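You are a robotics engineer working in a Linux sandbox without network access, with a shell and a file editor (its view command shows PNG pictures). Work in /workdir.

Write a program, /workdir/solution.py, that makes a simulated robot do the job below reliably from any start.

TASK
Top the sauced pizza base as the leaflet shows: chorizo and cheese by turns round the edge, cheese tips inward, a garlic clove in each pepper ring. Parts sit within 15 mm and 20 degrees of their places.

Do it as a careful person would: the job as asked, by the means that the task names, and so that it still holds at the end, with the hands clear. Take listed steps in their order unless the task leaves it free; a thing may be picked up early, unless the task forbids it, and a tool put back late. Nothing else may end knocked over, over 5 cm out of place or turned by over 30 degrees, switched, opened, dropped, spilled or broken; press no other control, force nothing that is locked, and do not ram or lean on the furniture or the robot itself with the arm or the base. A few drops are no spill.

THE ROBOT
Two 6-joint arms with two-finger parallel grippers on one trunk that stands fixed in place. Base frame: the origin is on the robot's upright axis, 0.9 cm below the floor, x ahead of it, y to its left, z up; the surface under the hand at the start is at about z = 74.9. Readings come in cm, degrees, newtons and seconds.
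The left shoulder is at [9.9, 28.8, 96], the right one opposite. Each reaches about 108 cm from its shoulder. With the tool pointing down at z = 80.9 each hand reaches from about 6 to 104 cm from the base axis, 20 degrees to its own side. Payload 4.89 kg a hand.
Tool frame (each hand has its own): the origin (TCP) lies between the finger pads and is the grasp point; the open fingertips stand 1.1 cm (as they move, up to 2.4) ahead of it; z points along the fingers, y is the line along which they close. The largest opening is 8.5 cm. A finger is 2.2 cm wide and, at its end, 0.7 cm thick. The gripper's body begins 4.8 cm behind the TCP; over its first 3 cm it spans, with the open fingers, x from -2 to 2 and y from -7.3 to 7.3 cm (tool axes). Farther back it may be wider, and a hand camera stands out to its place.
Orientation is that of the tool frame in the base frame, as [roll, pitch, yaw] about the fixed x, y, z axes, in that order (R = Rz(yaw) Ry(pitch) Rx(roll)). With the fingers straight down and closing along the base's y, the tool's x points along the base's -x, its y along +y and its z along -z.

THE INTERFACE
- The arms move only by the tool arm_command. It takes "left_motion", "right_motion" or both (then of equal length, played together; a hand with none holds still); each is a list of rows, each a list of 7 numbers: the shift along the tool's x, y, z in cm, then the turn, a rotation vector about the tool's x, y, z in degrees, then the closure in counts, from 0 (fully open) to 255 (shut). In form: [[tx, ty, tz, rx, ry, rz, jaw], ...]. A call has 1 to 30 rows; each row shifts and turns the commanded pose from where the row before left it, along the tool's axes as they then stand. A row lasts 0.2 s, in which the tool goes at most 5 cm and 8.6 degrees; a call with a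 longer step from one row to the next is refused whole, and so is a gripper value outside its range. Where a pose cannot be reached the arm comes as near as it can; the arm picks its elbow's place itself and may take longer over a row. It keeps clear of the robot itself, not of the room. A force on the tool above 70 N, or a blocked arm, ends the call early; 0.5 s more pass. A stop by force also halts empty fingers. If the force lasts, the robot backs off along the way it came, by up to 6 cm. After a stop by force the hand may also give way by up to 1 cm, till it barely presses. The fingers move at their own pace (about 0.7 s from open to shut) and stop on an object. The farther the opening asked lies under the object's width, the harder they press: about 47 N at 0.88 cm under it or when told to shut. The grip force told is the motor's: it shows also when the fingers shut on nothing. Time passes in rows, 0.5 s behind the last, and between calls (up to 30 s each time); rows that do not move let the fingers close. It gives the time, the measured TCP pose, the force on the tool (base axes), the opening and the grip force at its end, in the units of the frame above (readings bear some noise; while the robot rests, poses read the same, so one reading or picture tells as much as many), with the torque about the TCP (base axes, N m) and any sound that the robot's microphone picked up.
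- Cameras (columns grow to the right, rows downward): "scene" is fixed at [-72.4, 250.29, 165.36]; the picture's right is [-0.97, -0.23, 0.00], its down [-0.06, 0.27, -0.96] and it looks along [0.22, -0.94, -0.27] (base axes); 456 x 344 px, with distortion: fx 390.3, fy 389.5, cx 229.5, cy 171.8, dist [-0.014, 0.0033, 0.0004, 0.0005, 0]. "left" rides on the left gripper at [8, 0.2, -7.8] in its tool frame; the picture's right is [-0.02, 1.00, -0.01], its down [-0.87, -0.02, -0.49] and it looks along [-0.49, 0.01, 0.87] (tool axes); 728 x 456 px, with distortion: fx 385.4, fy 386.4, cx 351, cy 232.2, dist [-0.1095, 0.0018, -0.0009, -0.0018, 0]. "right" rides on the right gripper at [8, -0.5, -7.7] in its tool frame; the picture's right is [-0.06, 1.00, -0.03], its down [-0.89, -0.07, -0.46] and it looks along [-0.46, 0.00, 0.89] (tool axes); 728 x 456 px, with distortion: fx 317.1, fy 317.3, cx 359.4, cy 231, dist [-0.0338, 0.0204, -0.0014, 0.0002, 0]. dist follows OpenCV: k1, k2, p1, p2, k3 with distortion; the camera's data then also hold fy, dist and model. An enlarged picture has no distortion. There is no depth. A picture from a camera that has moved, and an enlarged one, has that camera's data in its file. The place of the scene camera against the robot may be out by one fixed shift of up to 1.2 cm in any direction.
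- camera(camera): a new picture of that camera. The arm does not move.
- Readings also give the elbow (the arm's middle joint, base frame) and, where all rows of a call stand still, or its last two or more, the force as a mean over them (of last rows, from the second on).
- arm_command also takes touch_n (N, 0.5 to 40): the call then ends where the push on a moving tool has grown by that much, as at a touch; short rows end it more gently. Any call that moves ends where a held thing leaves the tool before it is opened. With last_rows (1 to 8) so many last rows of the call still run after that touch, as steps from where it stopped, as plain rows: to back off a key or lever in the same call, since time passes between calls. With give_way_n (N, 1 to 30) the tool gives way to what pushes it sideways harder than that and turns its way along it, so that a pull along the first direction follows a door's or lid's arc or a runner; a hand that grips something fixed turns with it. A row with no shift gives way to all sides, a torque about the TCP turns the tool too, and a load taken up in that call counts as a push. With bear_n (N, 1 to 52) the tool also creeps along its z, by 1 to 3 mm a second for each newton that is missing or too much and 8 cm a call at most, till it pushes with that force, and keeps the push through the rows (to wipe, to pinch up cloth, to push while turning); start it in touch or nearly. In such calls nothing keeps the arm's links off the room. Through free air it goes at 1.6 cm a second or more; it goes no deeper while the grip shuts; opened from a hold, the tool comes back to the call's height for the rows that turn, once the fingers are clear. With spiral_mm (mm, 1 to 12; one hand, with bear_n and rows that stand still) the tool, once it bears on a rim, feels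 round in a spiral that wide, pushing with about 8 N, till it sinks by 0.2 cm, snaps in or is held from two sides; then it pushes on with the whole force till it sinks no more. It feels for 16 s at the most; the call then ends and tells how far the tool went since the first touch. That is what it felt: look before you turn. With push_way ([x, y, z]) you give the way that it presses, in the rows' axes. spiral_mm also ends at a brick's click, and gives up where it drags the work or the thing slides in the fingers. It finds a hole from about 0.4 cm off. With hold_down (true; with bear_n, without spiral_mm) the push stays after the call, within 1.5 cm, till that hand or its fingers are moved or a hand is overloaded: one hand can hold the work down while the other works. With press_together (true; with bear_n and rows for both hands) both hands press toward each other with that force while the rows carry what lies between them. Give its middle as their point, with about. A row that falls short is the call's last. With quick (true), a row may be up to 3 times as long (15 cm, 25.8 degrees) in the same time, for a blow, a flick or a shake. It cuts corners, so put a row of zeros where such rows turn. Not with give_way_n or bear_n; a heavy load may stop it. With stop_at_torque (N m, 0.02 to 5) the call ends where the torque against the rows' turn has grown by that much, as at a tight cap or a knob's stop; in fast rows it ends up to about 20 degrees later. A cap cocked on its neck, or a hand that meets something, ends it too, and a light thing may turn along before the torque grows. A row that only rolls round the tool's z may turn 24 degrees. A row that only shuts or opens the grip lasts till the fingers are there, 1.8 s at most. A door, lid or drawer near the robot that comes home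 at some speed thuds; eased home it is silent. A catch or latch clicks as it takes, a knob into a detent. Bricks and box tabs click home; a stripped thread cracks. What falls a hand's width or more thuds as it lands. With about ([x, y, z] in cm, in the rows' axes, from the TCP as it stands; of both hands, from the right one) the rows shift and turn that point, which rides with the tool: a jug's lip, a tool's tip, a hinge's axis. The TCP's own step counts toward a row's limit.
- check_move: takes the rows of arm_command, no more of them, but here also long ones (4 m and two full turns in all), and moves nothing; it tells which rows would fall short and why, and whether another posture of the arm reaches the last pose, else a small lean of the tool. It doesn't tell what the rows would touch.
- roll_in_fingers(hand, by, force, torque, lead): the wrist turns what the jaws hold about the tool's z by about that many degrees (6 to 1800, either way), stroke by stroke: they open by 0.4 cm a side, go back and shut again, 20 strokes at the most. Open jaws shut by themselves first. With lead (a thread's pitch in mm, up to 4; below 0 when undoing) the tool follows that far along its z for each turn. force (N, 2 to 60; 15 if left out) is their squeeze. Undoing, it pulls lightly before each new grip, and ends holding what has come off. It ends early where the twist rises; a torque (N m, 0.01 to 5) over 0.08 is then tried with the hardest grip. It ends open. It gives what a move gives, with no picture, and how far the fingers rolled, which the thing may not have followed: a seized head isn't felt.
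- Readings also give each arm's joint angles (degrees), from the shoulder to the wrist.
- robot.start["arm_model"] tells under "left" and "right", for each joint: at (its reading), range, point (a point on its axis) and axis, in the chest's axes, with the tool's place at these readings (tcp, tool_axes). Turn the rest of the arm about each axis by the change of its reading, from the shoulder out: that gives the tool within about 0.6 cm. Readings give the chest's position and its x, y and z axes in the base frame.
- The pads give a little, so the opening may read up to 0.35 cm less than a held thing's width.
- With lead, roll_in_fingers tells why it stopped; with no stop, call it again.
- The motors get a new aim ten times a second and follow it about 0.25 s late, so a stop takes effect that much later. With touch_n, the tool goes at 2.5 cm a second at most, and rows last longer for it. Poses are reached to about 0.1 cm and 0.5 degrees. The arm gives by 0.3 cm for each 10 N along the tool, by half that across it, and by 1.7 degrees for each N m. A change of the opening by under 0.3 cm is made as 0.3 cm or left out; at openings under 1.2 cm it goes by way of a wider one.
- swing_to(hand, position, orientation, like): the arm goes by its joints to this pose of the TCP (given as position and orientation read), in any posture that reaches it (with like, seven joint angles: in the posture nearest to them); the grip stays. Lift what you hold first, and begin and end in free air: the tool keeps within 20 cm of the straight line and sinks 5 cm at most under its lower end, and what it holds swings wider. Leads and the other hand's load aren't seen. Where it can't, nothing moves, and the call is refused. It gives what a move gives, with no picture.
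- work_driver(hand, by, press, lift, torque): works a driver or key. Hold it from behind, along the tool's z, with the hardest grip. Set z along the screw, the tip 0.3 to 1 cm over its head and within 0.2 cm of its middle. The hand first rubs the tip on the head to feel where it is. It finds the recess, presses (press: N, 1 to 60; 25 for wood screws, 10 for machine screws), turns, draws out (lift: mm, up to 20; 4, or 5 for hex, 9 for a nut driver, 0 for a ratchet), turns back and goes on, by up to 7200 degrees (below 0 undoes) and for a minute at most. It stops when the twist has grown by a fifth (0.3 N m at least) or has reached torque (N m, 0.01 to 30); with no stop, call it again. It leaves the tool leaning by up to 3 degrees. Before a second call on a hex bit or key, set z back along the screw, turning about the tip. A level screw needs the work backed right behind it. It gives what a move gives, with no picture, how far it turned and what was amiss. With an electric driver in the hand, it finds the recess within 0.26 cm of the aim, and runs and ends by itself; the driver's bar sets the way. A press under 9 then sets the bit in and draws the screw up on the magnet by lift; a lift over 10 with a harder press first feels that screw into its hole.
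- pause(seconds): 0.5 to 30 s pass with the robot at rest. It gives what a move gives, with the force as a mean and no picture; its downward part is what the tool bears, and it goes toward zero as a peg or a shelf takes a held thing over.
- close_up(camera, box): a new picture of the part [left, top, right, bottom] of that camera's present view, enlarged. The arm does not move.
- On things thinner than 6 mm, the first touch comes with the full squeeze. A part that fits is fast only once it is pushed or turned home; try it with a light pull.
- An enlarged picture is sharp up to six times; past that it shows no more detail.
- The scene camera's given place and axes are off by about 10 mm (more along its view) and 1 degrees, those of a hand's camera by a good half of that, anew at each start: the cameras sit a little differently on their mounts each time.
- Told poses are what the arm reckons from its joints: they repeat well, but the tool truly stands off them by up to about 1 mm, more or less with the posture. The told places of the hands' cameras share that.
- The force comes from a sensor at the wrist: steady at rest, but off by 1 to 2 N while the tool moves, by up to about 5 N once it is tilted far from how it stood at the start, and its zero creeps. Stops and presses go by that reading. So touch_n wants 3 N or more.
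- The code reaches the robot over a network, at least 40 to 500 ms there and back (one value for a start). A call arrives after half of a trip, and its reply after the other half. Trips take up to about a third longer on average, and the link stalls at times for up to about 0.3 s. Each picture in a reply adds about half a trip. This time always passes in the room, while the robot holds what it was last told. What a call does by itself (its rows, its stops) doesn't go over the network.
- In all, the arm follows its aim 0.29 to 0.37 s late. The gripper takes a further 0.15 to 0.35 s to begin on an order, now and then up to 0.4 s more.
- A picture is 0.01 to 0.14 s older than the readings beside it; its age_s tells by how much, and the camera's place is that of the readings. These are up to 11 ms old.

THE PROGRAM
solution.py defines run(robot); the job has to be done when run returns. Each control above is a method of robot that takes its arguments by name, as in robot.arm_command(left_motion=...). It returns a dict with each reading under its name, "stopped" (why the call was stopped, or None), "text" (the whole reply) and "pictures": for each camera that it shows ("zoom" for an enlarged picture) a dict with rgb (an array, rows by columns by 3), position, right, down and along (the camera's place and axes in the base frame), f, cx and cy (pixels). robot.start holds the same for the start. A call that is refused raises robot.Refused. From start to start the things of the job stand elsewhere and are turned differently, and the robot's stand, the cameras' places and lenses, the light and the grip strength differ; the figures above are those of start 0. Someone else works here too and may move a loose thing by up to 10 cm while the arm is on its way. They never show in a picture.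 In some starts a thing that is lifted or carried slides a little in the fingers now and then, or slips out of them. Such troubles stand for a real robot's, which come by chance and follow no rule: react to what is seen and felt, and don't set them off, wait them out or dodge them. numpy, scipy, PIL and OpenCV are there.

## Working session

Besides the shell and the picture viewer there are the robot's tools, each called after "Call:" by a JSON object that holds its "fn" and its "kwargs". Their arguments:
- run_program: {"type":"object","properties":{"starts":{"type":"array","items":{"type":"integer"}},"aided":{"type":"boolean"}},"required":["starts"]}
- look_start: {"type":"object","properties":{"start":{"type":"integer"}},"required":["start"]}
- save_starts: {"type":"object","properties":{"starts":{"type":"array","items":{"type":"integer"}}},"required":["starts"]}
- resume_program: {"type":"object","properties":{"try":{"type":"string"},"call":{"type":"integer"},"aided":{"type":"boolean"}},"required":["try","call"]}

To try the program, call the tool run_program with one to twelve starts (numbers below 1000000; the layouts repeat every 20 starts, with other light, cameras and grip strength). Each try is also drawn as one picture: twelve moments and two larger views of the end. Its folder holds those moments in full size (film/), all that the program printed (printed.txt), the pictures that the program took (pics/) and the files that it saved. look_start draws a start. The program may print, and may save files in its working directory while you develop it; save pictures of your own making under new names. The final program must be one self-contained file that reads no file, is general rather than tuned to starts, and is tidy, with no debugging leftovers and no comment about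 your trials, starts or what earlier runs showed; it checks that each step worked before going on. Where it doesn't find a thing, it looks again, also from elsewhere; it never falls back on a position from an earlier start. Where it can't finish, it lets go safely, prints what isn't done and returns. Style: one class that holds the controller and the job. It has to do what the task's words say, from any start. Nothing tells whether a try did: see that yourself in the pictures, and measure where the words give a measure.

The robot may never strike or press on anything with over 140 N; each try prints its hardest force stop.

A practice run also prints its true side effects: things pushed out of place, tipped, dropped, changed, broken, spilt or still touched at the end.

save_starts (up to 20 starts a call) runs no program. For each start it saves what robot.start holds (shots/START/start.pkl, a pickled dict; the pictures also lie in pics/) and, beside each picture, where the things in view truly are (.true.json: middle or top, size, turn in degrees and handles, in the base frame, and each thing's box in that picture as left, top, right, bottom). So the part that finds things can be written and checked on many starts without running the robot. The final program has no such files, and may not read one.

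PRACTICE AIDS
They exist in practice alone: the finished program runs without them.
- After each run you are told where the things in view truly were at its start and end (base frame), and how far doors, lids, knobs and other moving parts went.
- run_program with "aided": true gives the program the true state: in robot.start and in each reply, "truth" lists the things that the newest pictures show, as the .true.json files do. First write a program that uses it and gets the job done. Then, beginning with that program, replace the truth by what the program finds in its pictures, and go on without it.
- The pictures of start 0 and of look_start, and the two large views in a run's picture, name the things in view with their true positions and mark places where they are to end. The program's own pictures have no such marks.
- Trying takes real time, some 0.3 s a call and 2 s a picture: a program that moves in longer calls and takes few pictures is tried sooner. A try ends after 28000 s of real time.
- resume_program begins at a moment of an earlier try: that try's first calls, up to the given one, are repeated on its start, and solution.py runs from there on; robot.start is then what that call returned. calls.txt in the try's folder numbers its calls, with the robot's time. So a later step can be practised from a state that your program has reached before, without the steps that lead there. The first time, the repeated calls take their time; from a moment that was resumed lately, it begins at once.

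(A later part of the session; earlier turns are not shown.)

```bash
cd /workdir; cat dev/p4_job.py; cat dev/devlog.py; cat dev/exp1.py
```

```text
    def fit(self, guess, views, search):
        return fit_topping(guess, views, self.pizza, self.ground, search)

    def examine(self, guess):
        """Measure a topping and its loose neighbours from near by; None where it isn't there."""
        hand = max(SIDE, key=lambda hand: SIDE[hand] * guess.centre[1] + 16 * (hand not in self.parked))
        views = self.look_twice(hand, guess.centre)
        if not views:
            return None
        for index, other in enumerate(self.loose):
            if all(sample(view, body_points(other, self.pizza.scale)[None])[1].all() for view in views):
                self.loose[index] = self.fit(other, views, "thorough")
        piece = self.fit(guess, views, "thorough")
        return piece if piece.score > SURE else None

    # ------------------------------------------------------------ picking and placing

    def rate_hold(self, hand, pose, width):
        """The cost of holding something at this tool pose, and the free room beside the fingers."""
        lean = np.linalg.norm(swing(-UP, pose[1][:, 2]))
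        if lean > 55 or not (self.reaches(hand, *pose) and self.reaches(hand, *above(pose))):
            return np.inf, 0
        cost = (lean / 14) ** 2 + 0.03 * self.posture(hand, *pose).roll
        for room, price in ROOM_COSTS:
            depth = self.hand_intrusion(hand, pose, width + room, room / 2)
            if depth < 0:
                return cost + price, room
        return (cost + 120 + 100 * depth if depth < 1.3 else np.inf), room

    def plan(self, piece, goals):
        """The cheapest hand and grasp that take the topping to one of the goals, or None."""
        best, lowest = None, np.inf
        for grasp, hand in product(grasps(piece.kind, self.pizza.scale), SIDE):
            if grasp.cost >= lowest:
                break
            pick = (piece.centre + piece.axes @ grasp.position, piece.axes @ grasp.axes)
            cost, pick_room = self.rate_hold(hand, pick, grasp.width)
            cost += grasp.cost + 5 * (hand in self.parked) + max(0, -15 - SIDE[hand] * piece.centre[1])
            cost += 40 * sum(apart(position, pick[0]) < 2 and abs(axes[:, 1] @ pick[1][:, 1]) > 0.93
                             for position, axes in self.failed_grasps)
            for goal in goals:
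                if cost + goal.cost < lowest:
                    put = (goal.centre + goal.axes @ grasp.position, goal.axes @ grasp.axes)
                    put_cost, put_room = self.rate_hold(hand, put, grasp.width)
                    if cost + goal.cost + put_cost < lowest:
                        lowest = cost + goal.cost + put_cost
                        best = SimpleNamespace(hand=hand, width=grasp.width, goal=goal, cost=lowest, grasp=grasp,
                                               pick=pick, pick_room=pick_room, put=put, put_room=put_room)
        return best

    def squeeze(self, hand, gap):
        """Close gently on a topping, a little tighter each time, till the fingers feel it."""
        for tighter in (0.0, 0.1, 0.2, 0.32):
            if tighter:
                self.set_gap(hand, gap + 0.6)
            self.set_gap(hand, gap - tighter)
            if self.grip_force(hand) > 2.0:
                return True
        return False

    def pick_up(self, piece, plan):
        """Take the topping and lift it; False where it has moved or the grasp missed."""
        hand = plan.hand
        opening = plan.width + max(plan.pick_room, 0.45)
        self.gap[hand] = min(opening + 1.0, WIDE_OPEN)
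        if self.travel(hand, above(plan.pick)):
            seen = self.fit(piece, [self.look(hand, piece.centre)], "level")
            if seen.score < SEEN or not matches(seen, piece, 0.45):
                return False
            self.set_gap(hand, opening)
            if self.lower(hand, plan.pick) < 0.3 and self.squeeze(hand, plan.width - SQUEEZE[piece.kind]):
                self.holding = hand
                if self.lift(hand) and self.grip_force(hand) > 1.0:
                    return True
            self.let_go(hand, opening)
        self.failed_grasps.append(plan.pick)
        return False

    def let_go(self, hand, opening):
        self.set_gap(hand, opening)
        self.holding = None
        self.lift(hand)

    def put_down(self, hand, pose, opening):
        """Lower what the hand holds to the pose, or onto what stops it earlier, and let go."""
        if self.lower(hand, pose) > 0.1:
            position, axes = self.pose(hand)
            self.follow(hand, [(position + 0.1 * UP, axes)] * 2)
        self.let_go(hand, opening)

    def carry(self, hand, pose):
        """Bring what the hand holds over the pose; False where it slipped out on the way."""
        for _ in range(2):
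            arrived = self.travel(hand, above(pose))
            if self.grip_force(hand) < 0.8:
                self.holding = None
                return False
            if arrived:
                return True
        raise RuntimeError("the arm is blocked")

    # ------------------------------------------------------------ the job

    def goal(self, place, spin=0):
        """Where the place's topping belongs; a clove goes in the middle of its ring."""
        yaw = self.pizza.yaw + place.angle
        centre = self.pizza.centre + self.pizza.scale * (place.radius * heading(yaw) + UP * THICKNESS[place.kind] / 2)
        for ring in self.places:
            if place.kind == "garlic" and ring.kind in RINGS and ring.angle == place.angle and ring.piece:
                centre[:2] = ring.piece.centre[:2]
        return SimpleNamespace(kind=place.kind, centre=centre, axes=turn(UP * (yaw + spin)), place=place, cost=0)

    def open_places(self, kind):
        return [place for place in self.places if place.kind == kind and not place.piece]

    def goals(self, piece):
        """The open places for the topping, and a free spot from which to take it anew."""
        kind = piece.kind
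        goals = [self.goal(place, spin) for place in self.open_places(kind) for spin in range(0, 360, SYMMETRY[kind])]
        spot = self.free_spot(self.spots_before_pan())
        if spot is not None and not any(apart(piece.centre, rest) < 2 for rest in self.rests):
            centre = spot + UP * THICKNESS[kind] * self.pizza.scale / 2
            goals += [SimpleNamespace(kind=kind, centre=centre, axes=turn(UP * yaw), place=None, cost=REGRASP_COST)
                      for yaw in range(0, 360, 45)]
        return goals

    def check_topping(self, guess, views):
        """See how a topping lies, and book it to its place or with the loose ones."""
        def place_of(piece):
            return next((place for place in self.open_places(piece.kind)
                         if matches(piece, self.goal(place), PLACE_TOLERANCE)), None)

        piece = self.fit(guess, views, "level")
        if piece.score < SURE or not place_of(piece):
            piece = self.examine(piece if piece.score > SEEN else guess)
        if piece and place_of(piece):
            place_of(piece).piece = piece
        elif piece:
            self.loose.append(piece)
        self.map_table()

    def transfer(self, piece):
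        """Take a topping toward its place; whatever goes wrong, the model shows what is left to do."""
        self.map_table()
        plan = self.plan(piece, self.goals(piece))
        if plan is None:
            self.failed_grasps.append((piece.centre, np.zeros((3, 3))))
        if plan is None or not self.pick_up(piece, plan):
            self.loose.append(piece)
            return
        hand, goal = plan.hand, plan.goal
        if not self.carry(hand, plan.put):
            self.search()
        elif goal.place and not sauce_in_place(self.look(hand), self.pizza.centre, SAUCE_RADIUS * self.pizza.scale, 0.7):
            if self.carry(hand, plan.pick):
                self.put_down(hand, plan.pick, plan.width + 0.45)
                self.loose.append(piece)
            self.inspect()
        else:
            self.put_down(hand, plan.put, plan.width + np.clip(plan.put_room, 0.35, 0.9))
            if not goal.place:
                self.rests.append(goal.centre)
            self.set_gap(hand, min(plan.width + 3.0, WIDE_OPEN))
            self.check_topping(goal, [self.look(hand, goal.centre)])

    def search(self):
        """Look the whole table over again, from other places than the last time."""
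        self.searches += 1
        self.take_stock(self.sweep(SWEEP_SHIFTS[self.searches % len(SWEEP_SHIFTS)]))

    def next_topping(self, kind):
        """Take a topping of this kind off the list of loose ones and measure it; None if none is left."""
        def rank(piece):
            on_pan = piece.score > SURE and apart(piece.centre, self.pizza.centre) < PAN_RADIUS * self.pizza.scale
            misses = sum(apart(position, piece.centre) < 2.5 for position, _ in self.failed_grasps)
            return piece.score + on_pan - 0.05 * misses

        def could_be(piece):
            return piece.kind == kind or piece.score < SURE and {piece.kind, kind} == {"cheese", "garlic"}

        for _ in range(4):
            guess = max(filter(could_be, self.loose), key=rank, default=None)
            if guess is None:
                break
            self.loose = [piece for piece in self.loose if piece is not guess]
            piece = self.examine(SimpleNamespace(kind=kind, centre=guess.centre, axes=guess.axes))
            if piece:
                return piece
            self.mistaken.append(guess)
        return None

    def lay(self, kind):
        """Fill the places of one of the leaflet's steps."""
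        fruitless = 0
        for _ in range(8 + 3 * len(self.open_places(kind))):
            if not self.open_places(kind) or fruitless > len(SWEEP_SHIFTS):
                break
            piece = self.next_topping(kind)
            fruitless = 0 if piece else fruitless + 1
            if piece:
                self.transfer(piece)
            else:
                self.search()

    def inspect(self):
        """Measure the base and all that lies on it again."""
        views = self.locate_pizza()
        for place in self.places:
            if place.piece:
                piece, place.piece = place.piece, None
                self.check_topping(piece, views)

    def work(self):
        for hand in SIDE:
            self.park(hand)
        self.survey()
        self.read_leaflet()
        self.locate_pizza()
        for kind in self.order + 2 * self.order:
            if self.open_places(kind):
                self.lay(kind)
                self.inspect()

    def finish(self):
        """Set down what is still held, clear the hands and tell what isn't done."""
        if self.holding:
            position, axes = self.pose(self.holding)
            self.put_down(self.holding, (np.r_[position[:2], self.table + 2], axes), self.gap[self.holding] + 1.0)
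        for hand in SIDE:
            self.park(hand)
        missing = [place.kind for place in self.places if not place.piece]
        if missing or not self.places:
            print("Not done; still to be laid:", ", ".join(missing) or "all toppings")
        else:
            print("The pizza is topped as the leaflet shows.")


def run(robot):
    topper = PizzaTopper(robot)
    try:
        topper.work()
    except (RuntimeError, robot.Refused) as trouble:
        print("Stopped:", trouble)
    topper.finish()


import pickle, time, traceback
NAME={'chorizo slice':'chorizo','sheep cheese piece':'cheese','garlic clove':'garlic','green pepper ring':'green ring','yellow pepper ring':'yellow ring'}
Base=PizzaTopper
def f1(a): return '('+' '.join('%.1f'%x for x in a)+')'
def f2(a): return '('+' '.join('%.2f'%x for x in a)+')'
def tl(axes): return np.degrees(np.arccos(np.clip(abs(axes[2,2]),0,1)))
class PizzaTopper(Base):
    def __init__(s, robot):
        s.T=[]; s.log=[]; s.tag='survey'; s.t0=time.time(); s.now=[]; s.out=open('log.txt','w'); s.n=0; s.ev=[]; s.maxgrip=0; s.maxf=0; s.fits=[]
        class Wrap:
            start=robot.start; Refused=robot.Refused
            def __getattr__(w,n):
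                def f(**k):
                    r=getattr(robot,n)(**k); s.n+=1; s.note(r)
                    if n=='arm_command':
                        s.maxgrip=max(s.maxgrip,r['left_grasp_force'],r['right_grasp_force']); s.maxf=max(s.maxf,*(np.linalg.norm(r[h+'_force']) for h in SIDE))
                        if r['stopped']: s.say('  STOP',r['stopped'][:140])
                    return r
                return f
        super().__init__(Wrap()); s.note(robot.start)
    def say(s,*a): print(f'[{s.n}/{len(s.log)}]',*a,file=s.out,flush=True)
    def event(s,*a): s.say('!!',*a); s.ev.append(f'{a[0]}@{s.n}')
    def note(s,r):
        s.now=r.get('truth') or []
        for t in s.now:
            if not any(u['name']==t['name'] and np.linalg.norm(np.subtract(u['centre'],t['centre']))<.5 for u in s.T): s.T.append(dict(t,seen=len(s.log)))
    def true(s,p):
        c=[t for t in s.now if NAME.get(t['name'])==p.kind and apart(t['centre'],p.centre)<4]
        if not c: return ''
        t=min(c,key=lambda t:apart(t['centre'],p.centre))
        return 'true-me %s yaw %.0f tilt %.0f'%(f2(t['centre']-p.centre),wrap(t['yaw']-bearing(p.axes[:,0]),SYMMETRY[p.kind]),t['tilt'])
    def look(s,hand,target=None,radius=4.5):
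        v=super().look(hand,target,radius); v.index=len(s.log)
        s.log.append(dict(hand=hand,tag=s.tag,fingers=v.fingers,P=None if target is None else list(target),truth=s.now,n=s.n)); return v
    def travel(s,hand,goal):
        ok=super().travel(hand,goal)
        if not ok and not s.reading['stopped']: s.event('short',hand,f1(goal[0]),f1(s.pose(hand)[0]),s.reading['text'][:300].replace('\n',' '))
        return ok
    def fit(s,g,views,search):
        p=super().fit(g,views,search); s.fits.append((SimpleNamespace(kind=g.kind,centre=g.centre.copy(),axes=g.axes.copy()),[v.index for v in views],search,SimpleNamespace(**vars(p))))
        s.say('  fit',search,len(views),p.kind,f1(p.centre),'d',f2(p.centre-g.centre),'yaw %.0f (%.0f) tilt %.0f score %.2f'%(bearing(p.axes[:,0]),wrap(bearing(p.axes[:,0])-bearing(g.axes[:,0]),SYMMETRY[p.kind]),tl(p.axes),p.score),p.face,s.true(p)); return p
    def examine(s,g):
        p=super().examine(g)
        if p is None: s.event('notthere',g.kind,f1(g.centre))
        return p
    def plan(s,piece,goals):
        t=time.process_time(); p=super().plan(piece,goals)
        if p is None: s.event('noplan',piece.kind,f1(piece.centre)); return p
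        s.say('PLAN',piece.kind,p.hand,'to',p.goal.place.angle if p.goal.place else 'REST','cost %.0f grasp %.0f dir %.0f w %.2f rooms %.2f %.2f leans %.0f %.0f t %.1f'%(p.cost,p.grasp.cost,bearing(p.grasp.axes[:,1])%180,p.width,p.pick_room,p.put_room,tl(p.pick[1]),tl(p.put[1]),time.process_time()-t))
        if not p.goal.place: s.ev.append(f'rest@{s.n}')
        return p
    def squeeze(s,hand,gap):
        ok=super().squeeze(hand,gap); s.say('  squeeze',ok,'ask %.2f (%.2f) gap %.2f F %.1f'%(s.gap[hand],s.gap[hand]-gap,s.reading[hand+'_finger_gap'],s.grip_force(hand))); return ok
    def lower(s,hand,goal):
        left=super().lower(hand,goal)
        if abs(left)>.08 or s.reading['stopped']: s.say('  lower left %.2f'%left,f1(s.reading[hand+'_force']))
        if left>.25 and s.places: s.event('touch')
        return left
    def pick_up(s,piece,plan):
        ok=super().pick_up(piece,plan)
        if not ok: s.event('pickfail',piece.kind)
        return ok
    def carry(s,hand,pose):
        ok=super().carry(hand,pose); s.say('  carried F %.1f'%s.grip_force(hand))
        if not ok: s.event('slip',f1(s.pose(hand)[0]))
        return ok
    def check_topping(s,g,views):
        n=len(s.laid()); super().check_topping(g,views)
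        if len(s.laid())==n and getattr(g,'place',1): s.event('off',g.kind)
    def take_stock(s,views):
        super().take_stock(views); s.say('STOCK',' '.join('%s(%.0f,%.0f)%.2f'%(p.kind[:3],*p.centre[:2],p.score) for p in s.loose))
    def search(s): s.event('search'); super().search()
    def inspect(s):
        s.say('INSPECT'); super().inspect()
    def locate_pizza(s):
        c=s.pizza.centre; v=super().locate_pizza(); s.say('PIZZA',f2(s.pizza.centre),s.pizza.yaw,'k %.3f table %.2f'%(s.pizza.scale,s.table))
        if apart(c,s.pizza.centre)>.4: s.event('panmoved')
        return v
    def work(s):
        try:
            super().work()
            s.tag='final'; s.final=s.locate_pizza()
            k=s.pizza.scale; g=level_grid((-16,-16,16,16),0,14)[::-1,::-1].transpose(1,0,2)*k@turn(UP*s.pizza.yaw).T+s.pizza.centre+UP*.8
            cv2.imwrite('top.png',sample(s.final[0],g)[0][...,::-1])
            if s.now:
                worst=[]
                for pl in s.places:
                    yaw=s.pizza.yaw+pl.angle; c=s.pizza.centre+k*pl.radius*heading(yaw)
                    m=[t for t in s.now if NAME.get(t['name'])==pl.kind and apart(t['centre'],c)<3]
                    if not m: m=[t for t in s.T if NAME.get(t['name'])==pl.kind and apart(t['centre'],c)<3][-1:]
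                    worst.append((apart(m[0]['centre'],c),abs(wrap(m[0]['yaw']-yaw,SYMMETRY[pl.kind]))*(pl.kind!='chorizo'),m[0]['tilt']) if m else (9,0,0))
                print('TRUE worst',f2(np.max(worst,axis=0)))
        except Exception: s.say(traceback.format_exc()); raise
        finally:
            pickle.dump(dict(T=s.T,log=s.log,fits=s.fits,**{n:getattr(s,n) for n in ('camera_error','grey','table','pizza','leaflet','boards','loose','places','order','drawn_crust')}),open('data.pkl','wb'))
            print('grip %.1f force %.1f real %.0fs'%(s.maxgrip,s.maxf,time.time()-s.t0),' '.join(s.ev[:30]))


def run(robot):
    s=PizzaTopper(robot)
    for h in SIDE: s.park(h)
    s.survey(); s.read_leaflet()
    for kind,grip in (('green ring',(0.,0.,0)),('yellow ring',(90.,0.,0)),('chorizo',None),('cheese',(0.,0.,0)),('cheese',(90.,1.1,0)),('garlic',None)):
        if grip: GRIPS[kind]=[grip]; grasps.cache_clear()
        p=s.next_topping(kind); s.map_table(); plan=s.plan(p,[SimpleNamespace(centre=p.centre,axes=p.axes,cost=0,place=None)])
        h=plan.hand; s.gap[h]=plan.width+1; s.travel(h,above(plan.pick)); s.lower(h,plan.pick)
        c0=round(np.interp(plan.width+.25,JAW_GAPS,JAW_COUNTS)); o=[]; hit=0
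        for c in range(c0,c0+20):
            r=s.robot.arm_command(**{h+'_motion':[[0]*6+[c-12]]+[[0]*6+[c]]}); s.reading=r
            o.append('%.2f:%.2f/%.1f%s'%(np.interp(-c,-np.array(JAW_COUNTS),JAW_GAPS)-plan.width,r[h+'_finger_gap']-plan.width,r[h+'_grasp_force'],'S' if r['stopped'] else ''))
            hit+=hit>0 or r[h+'_grasp_force']>.7
            if hit>6: break
        s.say('CURVE',kind,h,'dir %.0f w %.2f'%(bearing(plan.grasp.axes[:,1])%180,plan.width),' '.join(o))
        s.let_go(h,plan.width+1)
```

```bash
cd /workdir; cat dev/p3_ctl.py
```

```text
# ---------------------------------------------------------------- the robot and its job

class PizzaTopper:
    """Drives both arms, keeps a model of the table, and lays the toppings one by one."""

    def __init__(self, robot):
        self.robot = robot
        self.reading = robot.start
        self.gap = dict.fromkeys(SIDE, WIDE_OPEN)
        self.camera_error = {hand: np.zeros(6) for hand in SIDE}
        self.grey = {hand: np.zeros(3) for hand in SIDE}
        self.mount = {}
        for hand in SIDE:
            position, axes = self.pose(hand)
            view = make_view(robot.start["pictures"][hand], hand, [])
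            self.mount[hand] = (view, (view.eye - position) @ axes, view.axes @ axes)
        self.parked = set()
        self.table = NOMINAL_TABLE
        self.pizza = self.leaflet = self.drawn_crust = None
        self.boards, self.loose, self.places, self.order = [], [], [], []
        self.mistaken, self.failed_grasps, self.rests = [], [], []
        self.holding = None
        self.searches = 0
        self.map_table()

    # ------------------------------------------------------------ the arms

    def pose(self, hand):
        axes = Rotation.from_euler("xyz", self.reading[f"{hand}_orientation"], degrees=True).as_matrix()
        return np.array(self.reading[f"{hand}_position"], float), axes

    def posture(self, hand, position, axes):
        """How the arm stands at a tool pose: its heading, its wrist joints, and whether it gets there."""
        model = self.robot.start["arm_model"][hand]
        joints = np.array(model["point"]) + self.robot.start["chest position"]
        links = np.linalg.norm(np.diff(joints, axis=0), axis=1)
        sideways = (joints[5] - joints[0]) @ model["axis"][1]
        flange = np.subtract(model["tcp"], model["point"][5])
        length = abs(flange @ model["axis"][6])
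        wrist = position - length * axes[:, 2]
        azimuth = bearing(wrist - joints[0]) - np.degrees(np.arcsin(sideways / max(apart(wrist, joints[0]), 20)))
        across = heading(azimuth + 90)
        forward = unit(np.cross(axes[:, 2], across))
        knee = wrist - forward * np.sqrt(flange @ flange - length ** 2)
        stretch = np.hypot((knee - joints[0]) @ heading(azimuth), knee[2] - joints[0, 2])
        roll = np.degrees(np.arccos(np.clip(-axes[:, 0] @ forward, -1, 1)))
        return SimpleNamespace(azimuth=azimuth, roll=roll, stretch=stretch,
                               joints=np.array([wrist, knee, knee - sideways * across]),
                               spare=min(links[2] + links[3] - 0.7 - stretch, stretch - 16))

    def reaches(self, hand, position, axes):
        posture = self.posture(hand, position, axes)
        return posture.spare > 0.5 and posture.roll < 160

    def within_reach(self, hand, position, axes):
        """The pose, shifted along the arm's heading till the arm gets there."""
        for _ in range(6):
            posture = self.posture(hand, position, axes)
            if posture.spare > -0.02:
                break
            position = position + heading(posture.azimuth) * posture.spare * np.sign(posture.stretch - 50)
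        return position, axes

    def line(self, hand, start, end, step=4.0):
        """Poses from start to end, one for each row; the wrist keeps off its end stops."""
        def coordinates(position, axes):
            lean = swing(-UP, axes[:, 2])
            azimuth = self.posture(hand, position, axes).azimuth
            return np.r_[position, azimuth + wrap(bearing(turn(-lean) @ -axes[:, 0]) - azimuth), lean]

        first, last = coordinates(*start), coordinates(*end)
        change = last - first
        rows = max(1, int(np.ceil(max(np.linalg.norm(change[:3]) / step, np.linalg.norm(change[3:]) / 7.0))))
        return [self.within_reach(hand, row[:3], tool_axes(row[3], row[4:]))
                for row in np.linspace(first, last, rows + 1)[1:]]

    def follow(self, hand, poses, **options):
        """Move through the poses; False where the robot stopped on the way."""
        position, axes = self.pose(hand)
        counts, rows = float(np.interp(self.gap[hand], JAW_GAPS, JAW_COUNTS)), []
        for next_position, next_axes in poses:
            twist = Rotation.from_matrix(axes.T @ next_axes).as_rotvec(degrees=True)
            parts = int(max(np.linalg.norm(twist) / 8.5, np.linalg.norm(next_position - position) / 4.9)) + 1
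            for part in range(parts):
                shift = (next_position - position) @ axes @ turn(twist * part / parts)
                rows.append([*(shift / parts).tolist(), *(twist / parts).tolist(), counts])
            position, axes = next_position, next_axes
        for first in range(0, len(rows), 30):
            self.reading = self.robot.arm_command(**{f"{hand}_motion": rows[first:first + 30]}, **options)
            if self.reading["stopped"]:
                return False
        return True

    def set_gap(self, hand, *gaps):
        self.gap[hand] = gaps[-1]
        rows = [[0, 0, 0, 0, 0, 0, float(np.interp(gap, JAW_GAPS, JAW_COUNTS))] for gap in gaps]
        self.reading = self.robot.arm_command(**{f"{hand}_motion": rows + rows[-1:]})

    def grip_force(self, hand):
        return self.reading[f"{hand}_grasp_force"]

    def intrusion(self, points):
        """How far the lowest of these points lies under the top of what stands on the table."""
        return (height_at(self.relief, points) - points[..., 2]).max(axis=-1)

    def hand_intrusion(self, hand, pose, gap, margin):
        position, axes = pose
        wrist = self.posture(hand, *pose).joints[:, None] + JOINT_SHELL
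        return max(self.intrusion(position + hand_points(round(gap, 2), margin) @ axes.T),
                   self.intrusion(wrist.reshape(-1, 3)))

    def route(self, hand, goal):
        """The lowest way to the goal that clears everything: straight, or up, across and down."""
        start = self.pose(hand)

        def worst(poses, margin, headroom):
            return max(self.hand_intrusion(hand, pose, self.gap[hand], margin) for pose in poses) + headroom

        direct = self.line(hand, start, goal)
        best = (worst([start] + direct, 1.5, 2.0), direct)
        lowest = max(start[0][2], goal[0][2])
        front = self.leaflet[0] - 12 if self.leaflet is not None else WORK_AREA[2]
        for z, limit in product(np.arange(lowest, max(lowest, self.table + 34) + 1, 1.5), (WORK_AREA[2], front)):
            if best[0] < 0:
                break
            first, last = (self.within_reach(hand, np.r_[position[:2], z], axes) for position, axes in (start, goal))
            bends = [(np.minimum(position, (limit, np.inf, np.inf)), axes)
                     for position, axes in (first, last) if position[0] > limit]
            stops = [start, first, *bends, last, goal]
            up, *across, down = (self.line(hand, *leg) for leg in zip(stops, stops[1:]))
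            across = sum(across, [])
            risk = max(worst(across, 1.5, 2.0), worst(up + down, 0.1, -0.3))
            best = min(best, (risk, up + across + down), key=lambda way: way[0])
        return best[1]

    def travel(self, hand, goal):
        """Bring a hand to a pose through free air, with the other hand out of the way."""
        for other in SIDE.keys() - {hand}:
            self.park(other)
        self.parked.discard(hand)
        arrived = self.follow(hand, self.route(hand, goal) + [goal] * 2)
        return arrived and np.linalg.norm(self.pose(hand)[0] - goal[0]) < 1.0

    def park(self, hand):
        if hand not in self.parked:
            self.parked.add(hand)
            self.follow(hand, self.route(hand, (np.array([42.0, 54.0 * SIDE[hand], 106.0]), tool_axes(0))))

    def lower(self, hand, goal):
        """Go straight to the goal below, slowly at the end, till a touch; tells the way left."""
        start = self.pose(hand)
        near = (goal[0] + 1.2 * unit(start[0] - goal[0]), goal[1])
        self.follow(hand, self.line(hand, start, near, 0.4) + self.line(hand, near, goal, 0.12), touch_n=4)
        return self.pose(hand)[0][2] - goal[0][2]

    def lift(self, hand, height=HOVER):
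        position, axes = self.pose(hand)
        heights = [*np.linspace(0.3, 1.2, 3), *np.linspace(1.2, height, 4)[1:], height, height]
        return self.follow(hand, [(position + rise * UP, axes) for rise in heights])

    # ------------------------------------------------------------ the cameras

    def aim(self, hand, eye, target, yaw=0.0):
        """The tool pose that has the camera at `eye` and the target in view beside the fingers."""
        upright = tool_axes(yaw)
        axes = turn(swing(upright @ FREE_SIGHT, unit(np.subtract(target, eye)))) @ upright
        return eye - axes @ self.mount[hand][1], axes

    def prepare(self, view):
        """The calibrated view, with what the fingers cover marked."""
        view = remounted(view, self.camera_error[view.hand])
        view.clear, view.grey = np.ones_like(view.clear), self.grey[view.hand]
        for corners in view.fingers:
            hide(view, corners, 2.0 if self.camera_error[view.hand].any() else 5.0)
        return view

    def look(self, hand, target=None, radius=4.5):
        """A new picture; with a target, an enlarged one of that radius round it."""
        position, axes = self.pose(hand)
        if target is None:
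            picture = self.robot.camera(camera=hand)["pictures"][hand]
        else:
            lens, offset, camera_axes = self.mount[hand]
            lens.told = (position + axes @ offset, camera_axes @ axes.T)
            lens = remounted(lens, self.camera_error[hand])
            size = np.array(lens.rgb.shape[1::-1])
            half = radius * lens.focal[1] / max((target - lens.eye) @ lens.axes[2], 1.0)
            half = size * np.clip(half / size[1], 0.07, 0.49)
            middle = np.clip(project(lens, target), half, size - 1 - half)
            box = [int(edge) for edge in (*(middle - half), *(middle + half))]
            picture = self.robot.close_up(camera=hand, box=box)["pictures"]["zoom"]
        fingers = [position + np.array(list(product(*zip(*box)))) @ axes.T
                   for box in finger_boxes(min(self.reading[f"{hand}_finger_gap"], WIDE_OPEN))]
        return self.prepare(make_view(picture, hand, fingers))

    def look_from(self, hand, eye, target, yaw=0.0, radius=None):
        """A picture of the target from this place, or from as near to it as the hand gets."""
        self.gap[hand] = WIDE_OPEN
        for back in range(0, 40, 2):
            pose = self.aim(hand, eye - back * heading(-20.0 * SIDE[hand]), target, yaw)
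            if self.posture(hand, *pose).spare > 2 and self.hand_intrusion(hand, pose, WIDE_OPEN, 1.5) < -3:
                break
        self.travel(hand, pose)
        return self.look(hand) if radius is None else self.look(hand, target, radius)

    def look_twice(self, hand, target):
        """Two enlarged pictures of a spot from well apart, along lines of sight that are free."""
        self.gap[hand] = WIDE_OPEN
        here, axes = self.pose(hand)
        spots = target + np.vstack([2.2 * COMPASS, np.zeros(3)])
        present = float(np.clip(bearing(-axes[:, 0]), -100, 100))
        options = []
        for distance, slant, azimuth, yaw in product((24, 33, 42), (10, 22, 34), range(0, 360, 30),
                                                     (present, 0.0)):
            sight = heading(float(azimuth)) * np.sin(np.radians(slant)) + UP * np.cos(np.radians(slant))
            pose = self.aim(hand, target + distance * sight, target, yaw)
            lean = np.linalg.norm(swing(-UP, pose[1][:, 2]))
            if lean < 40 and self.reaches(hand, *pose) and self.hand_intrusion(hand, pose, WIDE_OPEN, 1.5) < -3:
                blocked = (self.intrusion(spots[:, None] + np.arange(2.0, distance)[:, None] * sight) > 0).mean()
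                cost = 60 * blocked + 0.4 * distance + 0.1 * lean + 0.4 * abs(slant - 22) + 0.03 * abs(yaw - present)
                options.append((cost, sight, pose))
        if len(options) < 2:
            return []
        pair = min(combinations(options, 2),
                   key=lambda two: two[0][0] + two[1][0] + 250 * max(0, two[0][1] @ two[1][1] - 0.8))
        views = []
        for _, _, pose in sorted(pair, key=lambda option: np.linalg.norm(option[2][0] - here)):
            self.travel(hand, pose)
            views.append(self.look(hand, target, 6.5))
        return views

    # ------------------------------------------------------------ the model of the table

    def laid(self):
        return [place.piece for place in self.places if place.piece]

    def map_table(self):
        """Draw how high things stand: `ground` without the toppings, `relief` with them."""
        def cells(points):
            return np.round((points[:, :2] - WORK_AREA[:2]) * RELIEF_DENSITY).astype(np.int32)

        def add(loops, height):
            covered = cv2.fillPoly(np.zeros(relief.shape, np.uint8), loops, 1) > 0
            relief[covered] = np.maximum(relief[covered], height)

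        grid = level_grid(WORK_AREA, self.table, RELIEF_DENSITY)
        relief = grid[..., 2].copy()
        for board in self.boards:
            add([cells(board)], self.table + BOARD_HEIGHT)
        if self.pizza is not None:
            pan = np.interp(apart(grid, self.pizza.centre) / self.pizza.scale, *zip(*PAN_PROFILE), right=0)
            relief = np.maximum(relief, self.table + pan * self.pizza.scale)
        self.ground = relief.copy()
        if self.leaflet is not None:
            away, width = heading(self.leaflet[3]), self.leaflet[4]
            depth = (grid - self.leaflet[:3]) @ away
            beside = abs((grid - self.leaflet[:3]) @ np.cross(away, UP)) > width / 2 + 0.2
            slope = np.radians(LEAFLET_SLOPE)
            height = np.clip((depth + 0.4) * np.tan(slope), 0, LEAFLET_LENGTH * width * np.sin(slope) + 0.5)
            relief = np.maximum(relief, self.table + np.where(depth > 0.46 * width, 100, height * ~beside))
        for piece in self.laid() + [piece for piece in self.loose if piece.score > SURE]:
            body = body_points(piece, self.pizza.scale)
            hole = cells(piece.centre + self.pizza.scale * RING_HOLE @ piece.axes[:, :2].T)
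            add([cv2.convexHull(cells(body))[:, 0]] + [hole] * (piece.kind in RINGS), body[:, 2].max())
        self.relief = relief

    def sweep(self, shift):
        """Pictures of the whole table and of what stands behind it."""
        views = []
        for hand in sorted(SIDE, key=self.parked.__contains__):
            for x, y, ahead, inward in SWEEP:
                eye = np.array([x, y * SIDE[hand], NOMINAL_TABLE + 40]) + np.multiply(shift, (1, SIDE[hand], 1))
                views.append(self.look_from(hand, eye, eye + (ahead, -inward * SIDE[hand], -40)))
            if self.leaflet is not None:
                views += self.look_beside_leaflet(hand)
        return views

    def look_beside_leaflet(self, hand):
        corner = on_leaflet(self.leaflet, (-0.5 * SIDE[hand], 0))
        frame = np.array([heading(self.leaflet[3]), heading(self.leaflet[3] + 90 * SIDE[hand]), UP])
        return [self.look_from(hand, corner + eye @ frame, corner + (11, 7, 0) @ frame)
                for eye in ((-7, 3, 33), (-3, 17, 30))]

    def free_spot(self, spots):
        """Of these points on a flat top, the one with the most free room round it, or None."""
        circles = np.arange(0.0, 8.1, 0.5)[:, None, None] * heading(np.arange(0.0, 360.0, 6.0))
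        room = [np.r_[self.intrusion(spot + circles) > 0.3, True].argmax() for spot in spots]
        return spots[int(np.argmax(room))] if max(room, default=0) > 7 else None

    def spots_before_pan(self):
        centre = np.r_[self.pizza.centre[:2], self.table]
        return [centre + turn(UP * self.leaflet[3]) @ (-back, aside * side, 0)
                for aside, side, back in product(range(0, 22, 3), (-1, 1), (22, 25, 28))]

    def touch_table(self):
        """Find the table's height with the fingertips at a bare spot."""
        hand = "right"
        spot = self.free_spot(self.spots_before_pan())
        if spot is None:
            return
        self.gap[hand] = 1.5
        level, axes = spot + UP * fingertip(self.gap[hand]), tool_axes(0)
        if not self.travel(hand, (level + UP * HOVER, axes)):
            return
        self.lower(hand, (level + UP * 0.9, axes))
        if not self.follow(hand, self.line(hand, self.pose(hand), (level - UP * 0.9, axes), 0.07), touch_n=3):
            self.table = self.pose(hand)[0][2] - fingertip(self.gap[hand]) + 0.03
        self.lift(hand)

    def take_stock(self, views):
        """Find the leaflet, the boards and the loose toppings in views of the whole table."""
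        leaflet = find_leaflet(views, self.table)
        if leaflet is not None:
            self.leaflet = leaflet
        for view in views:
            hide(view, leaflet_corners(self.leaflet), 0.3)
        self.boards = find_boards(views, self.table, self.pizza)
        self.map_table()
        grid = level_grid((40, -55, 100, 55), self.table, 0.5)
        bare = height_at(self.ground, grid) < self.table + 0.1
        for hand, grey in self.grey.items():
            seen = [sample(view, grid) for view in views if view.hand == hand]
            grey[:] = np.median(np.vstack([log_colour(colours[clear & bare]) for colours, clear in seen]), axis=0)
        self.loose = find_toppings(views, self.pizza, self.ground, self.laid())
        for piece, ghost in product(self.loose, self.mistaken):
            if piece.kind == ghost.kind and apart(piece.centre, ghost.centre) < 1.0:
                piece.score *= 0.5
        self.map_table()

    def survey(self):
        """Find the pizza base and the leaflet, calibrate the cameras and map the table."""
        views, of_pan = [], []
        for shift in SWEEP_SHIFTS:
            views += self.sweep(shift)
            sauce, self.leaflet = spot_sauce(views, self.table + SAUCE_HEIGHT), find_leaflet(views, self.table)
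            if sauce is not None and self.leaflet is not None:
                break
        else:
            raise RuntimeError("the pizza base or the leaflet is nowhere to be seen")
        self.map_table()
        for hand in reversed(SIDE):
            views += self.look_beside_leaflet(hand)
            for offset, yaw in CALIBRATION_VIEWS:
                eye = sauce[0] + np.multiply(offset, (1, SIDE[hand], 1))
                of_pan.append(self.look_from(hand, eye, sauce[0], yaw * SIDE[hand]))
        for touched in (False, True):
            *sauce, self.camera_error = calibrate(views + of_pan, *sauce, self.table if touched else None)
            self.pizza = SimpleNamespace(centre=sauce[0], scale=sauce[1] / SAUCE_RADIUS, yaw=self.leaflet[3])
            self.table = sauce[0][2] - SAUCE_HEIGHT * self.pizza.scale
            self.take_stock([self.prepare(view) for view in views])
            if not touched:
                self.touch_table()

    def read_leaflet(self):
        hand, width = "right", self.leaflet[4]
        facing = unit(UP * 0.8 - heading(self.leaflet[3]))
        middle, from_above = on_leaflet(self.leaflet, [(0.05, 0.46), LEAFLET_DISCS[-1]])
        self.order = read_order(self.look_from(hand, middle + 42 * facing, middle, radius=0.33 * width), self.leaflet)
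        view = self.look_from(hand, from_above + 32 * facing, from_above, radius=0.13 * width)
        self.places, self.drawn_crust = read_pattern(view, self.leaflet)

    def locate_pizza(self):
        """Measure where the base stands and how it is turned; gives the pictures taken for it."""
        hand = min(SIDE, key=self.parked.__contains__)
        centre, radius = self.pizza.centre, SAUCE_RADIUS * self.pizza.scale
        for _ in range(3):
            views = [self.look_from(hand, centre + (-7, aside * SIDE[hand], 41), centre, radius=1.27 * radius)
                     for aside in (-7, 9)]
            if all(sauce_in_place(view, centre, radius, 1.5) for view in views):
                break
            sauce = spot_sauce([self.look(hand)], centre[2])
            if sauce is not None:
                centre = sauce[0]
        centre = centre_sauce(views, centre, radius)
        if centre is None:
            raise RuntimeError("the pizza base is nowhere to be seen")
        ridge = centre + UP * CRUST_HEIGHT * self.pizza.scale + radius * CRUST_BAND
        waves = sum(crust_waves(*sample(view, ridge)) for view in views)
        yaw = crust_turn(waves, self.drawn_crust, self.pizza.yaw)
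        spin = turn(UP * (yaw - self.pizza.yaw))
        for piece in self.laid():
            piece.centre, piece.axes = centre + spin @ (piece.centre - self.pizza.centre), spin @ piece.axes
        self.pizza.centre, self.pizza.yaw = centre, yaw
        self.map_table()
        return views
```

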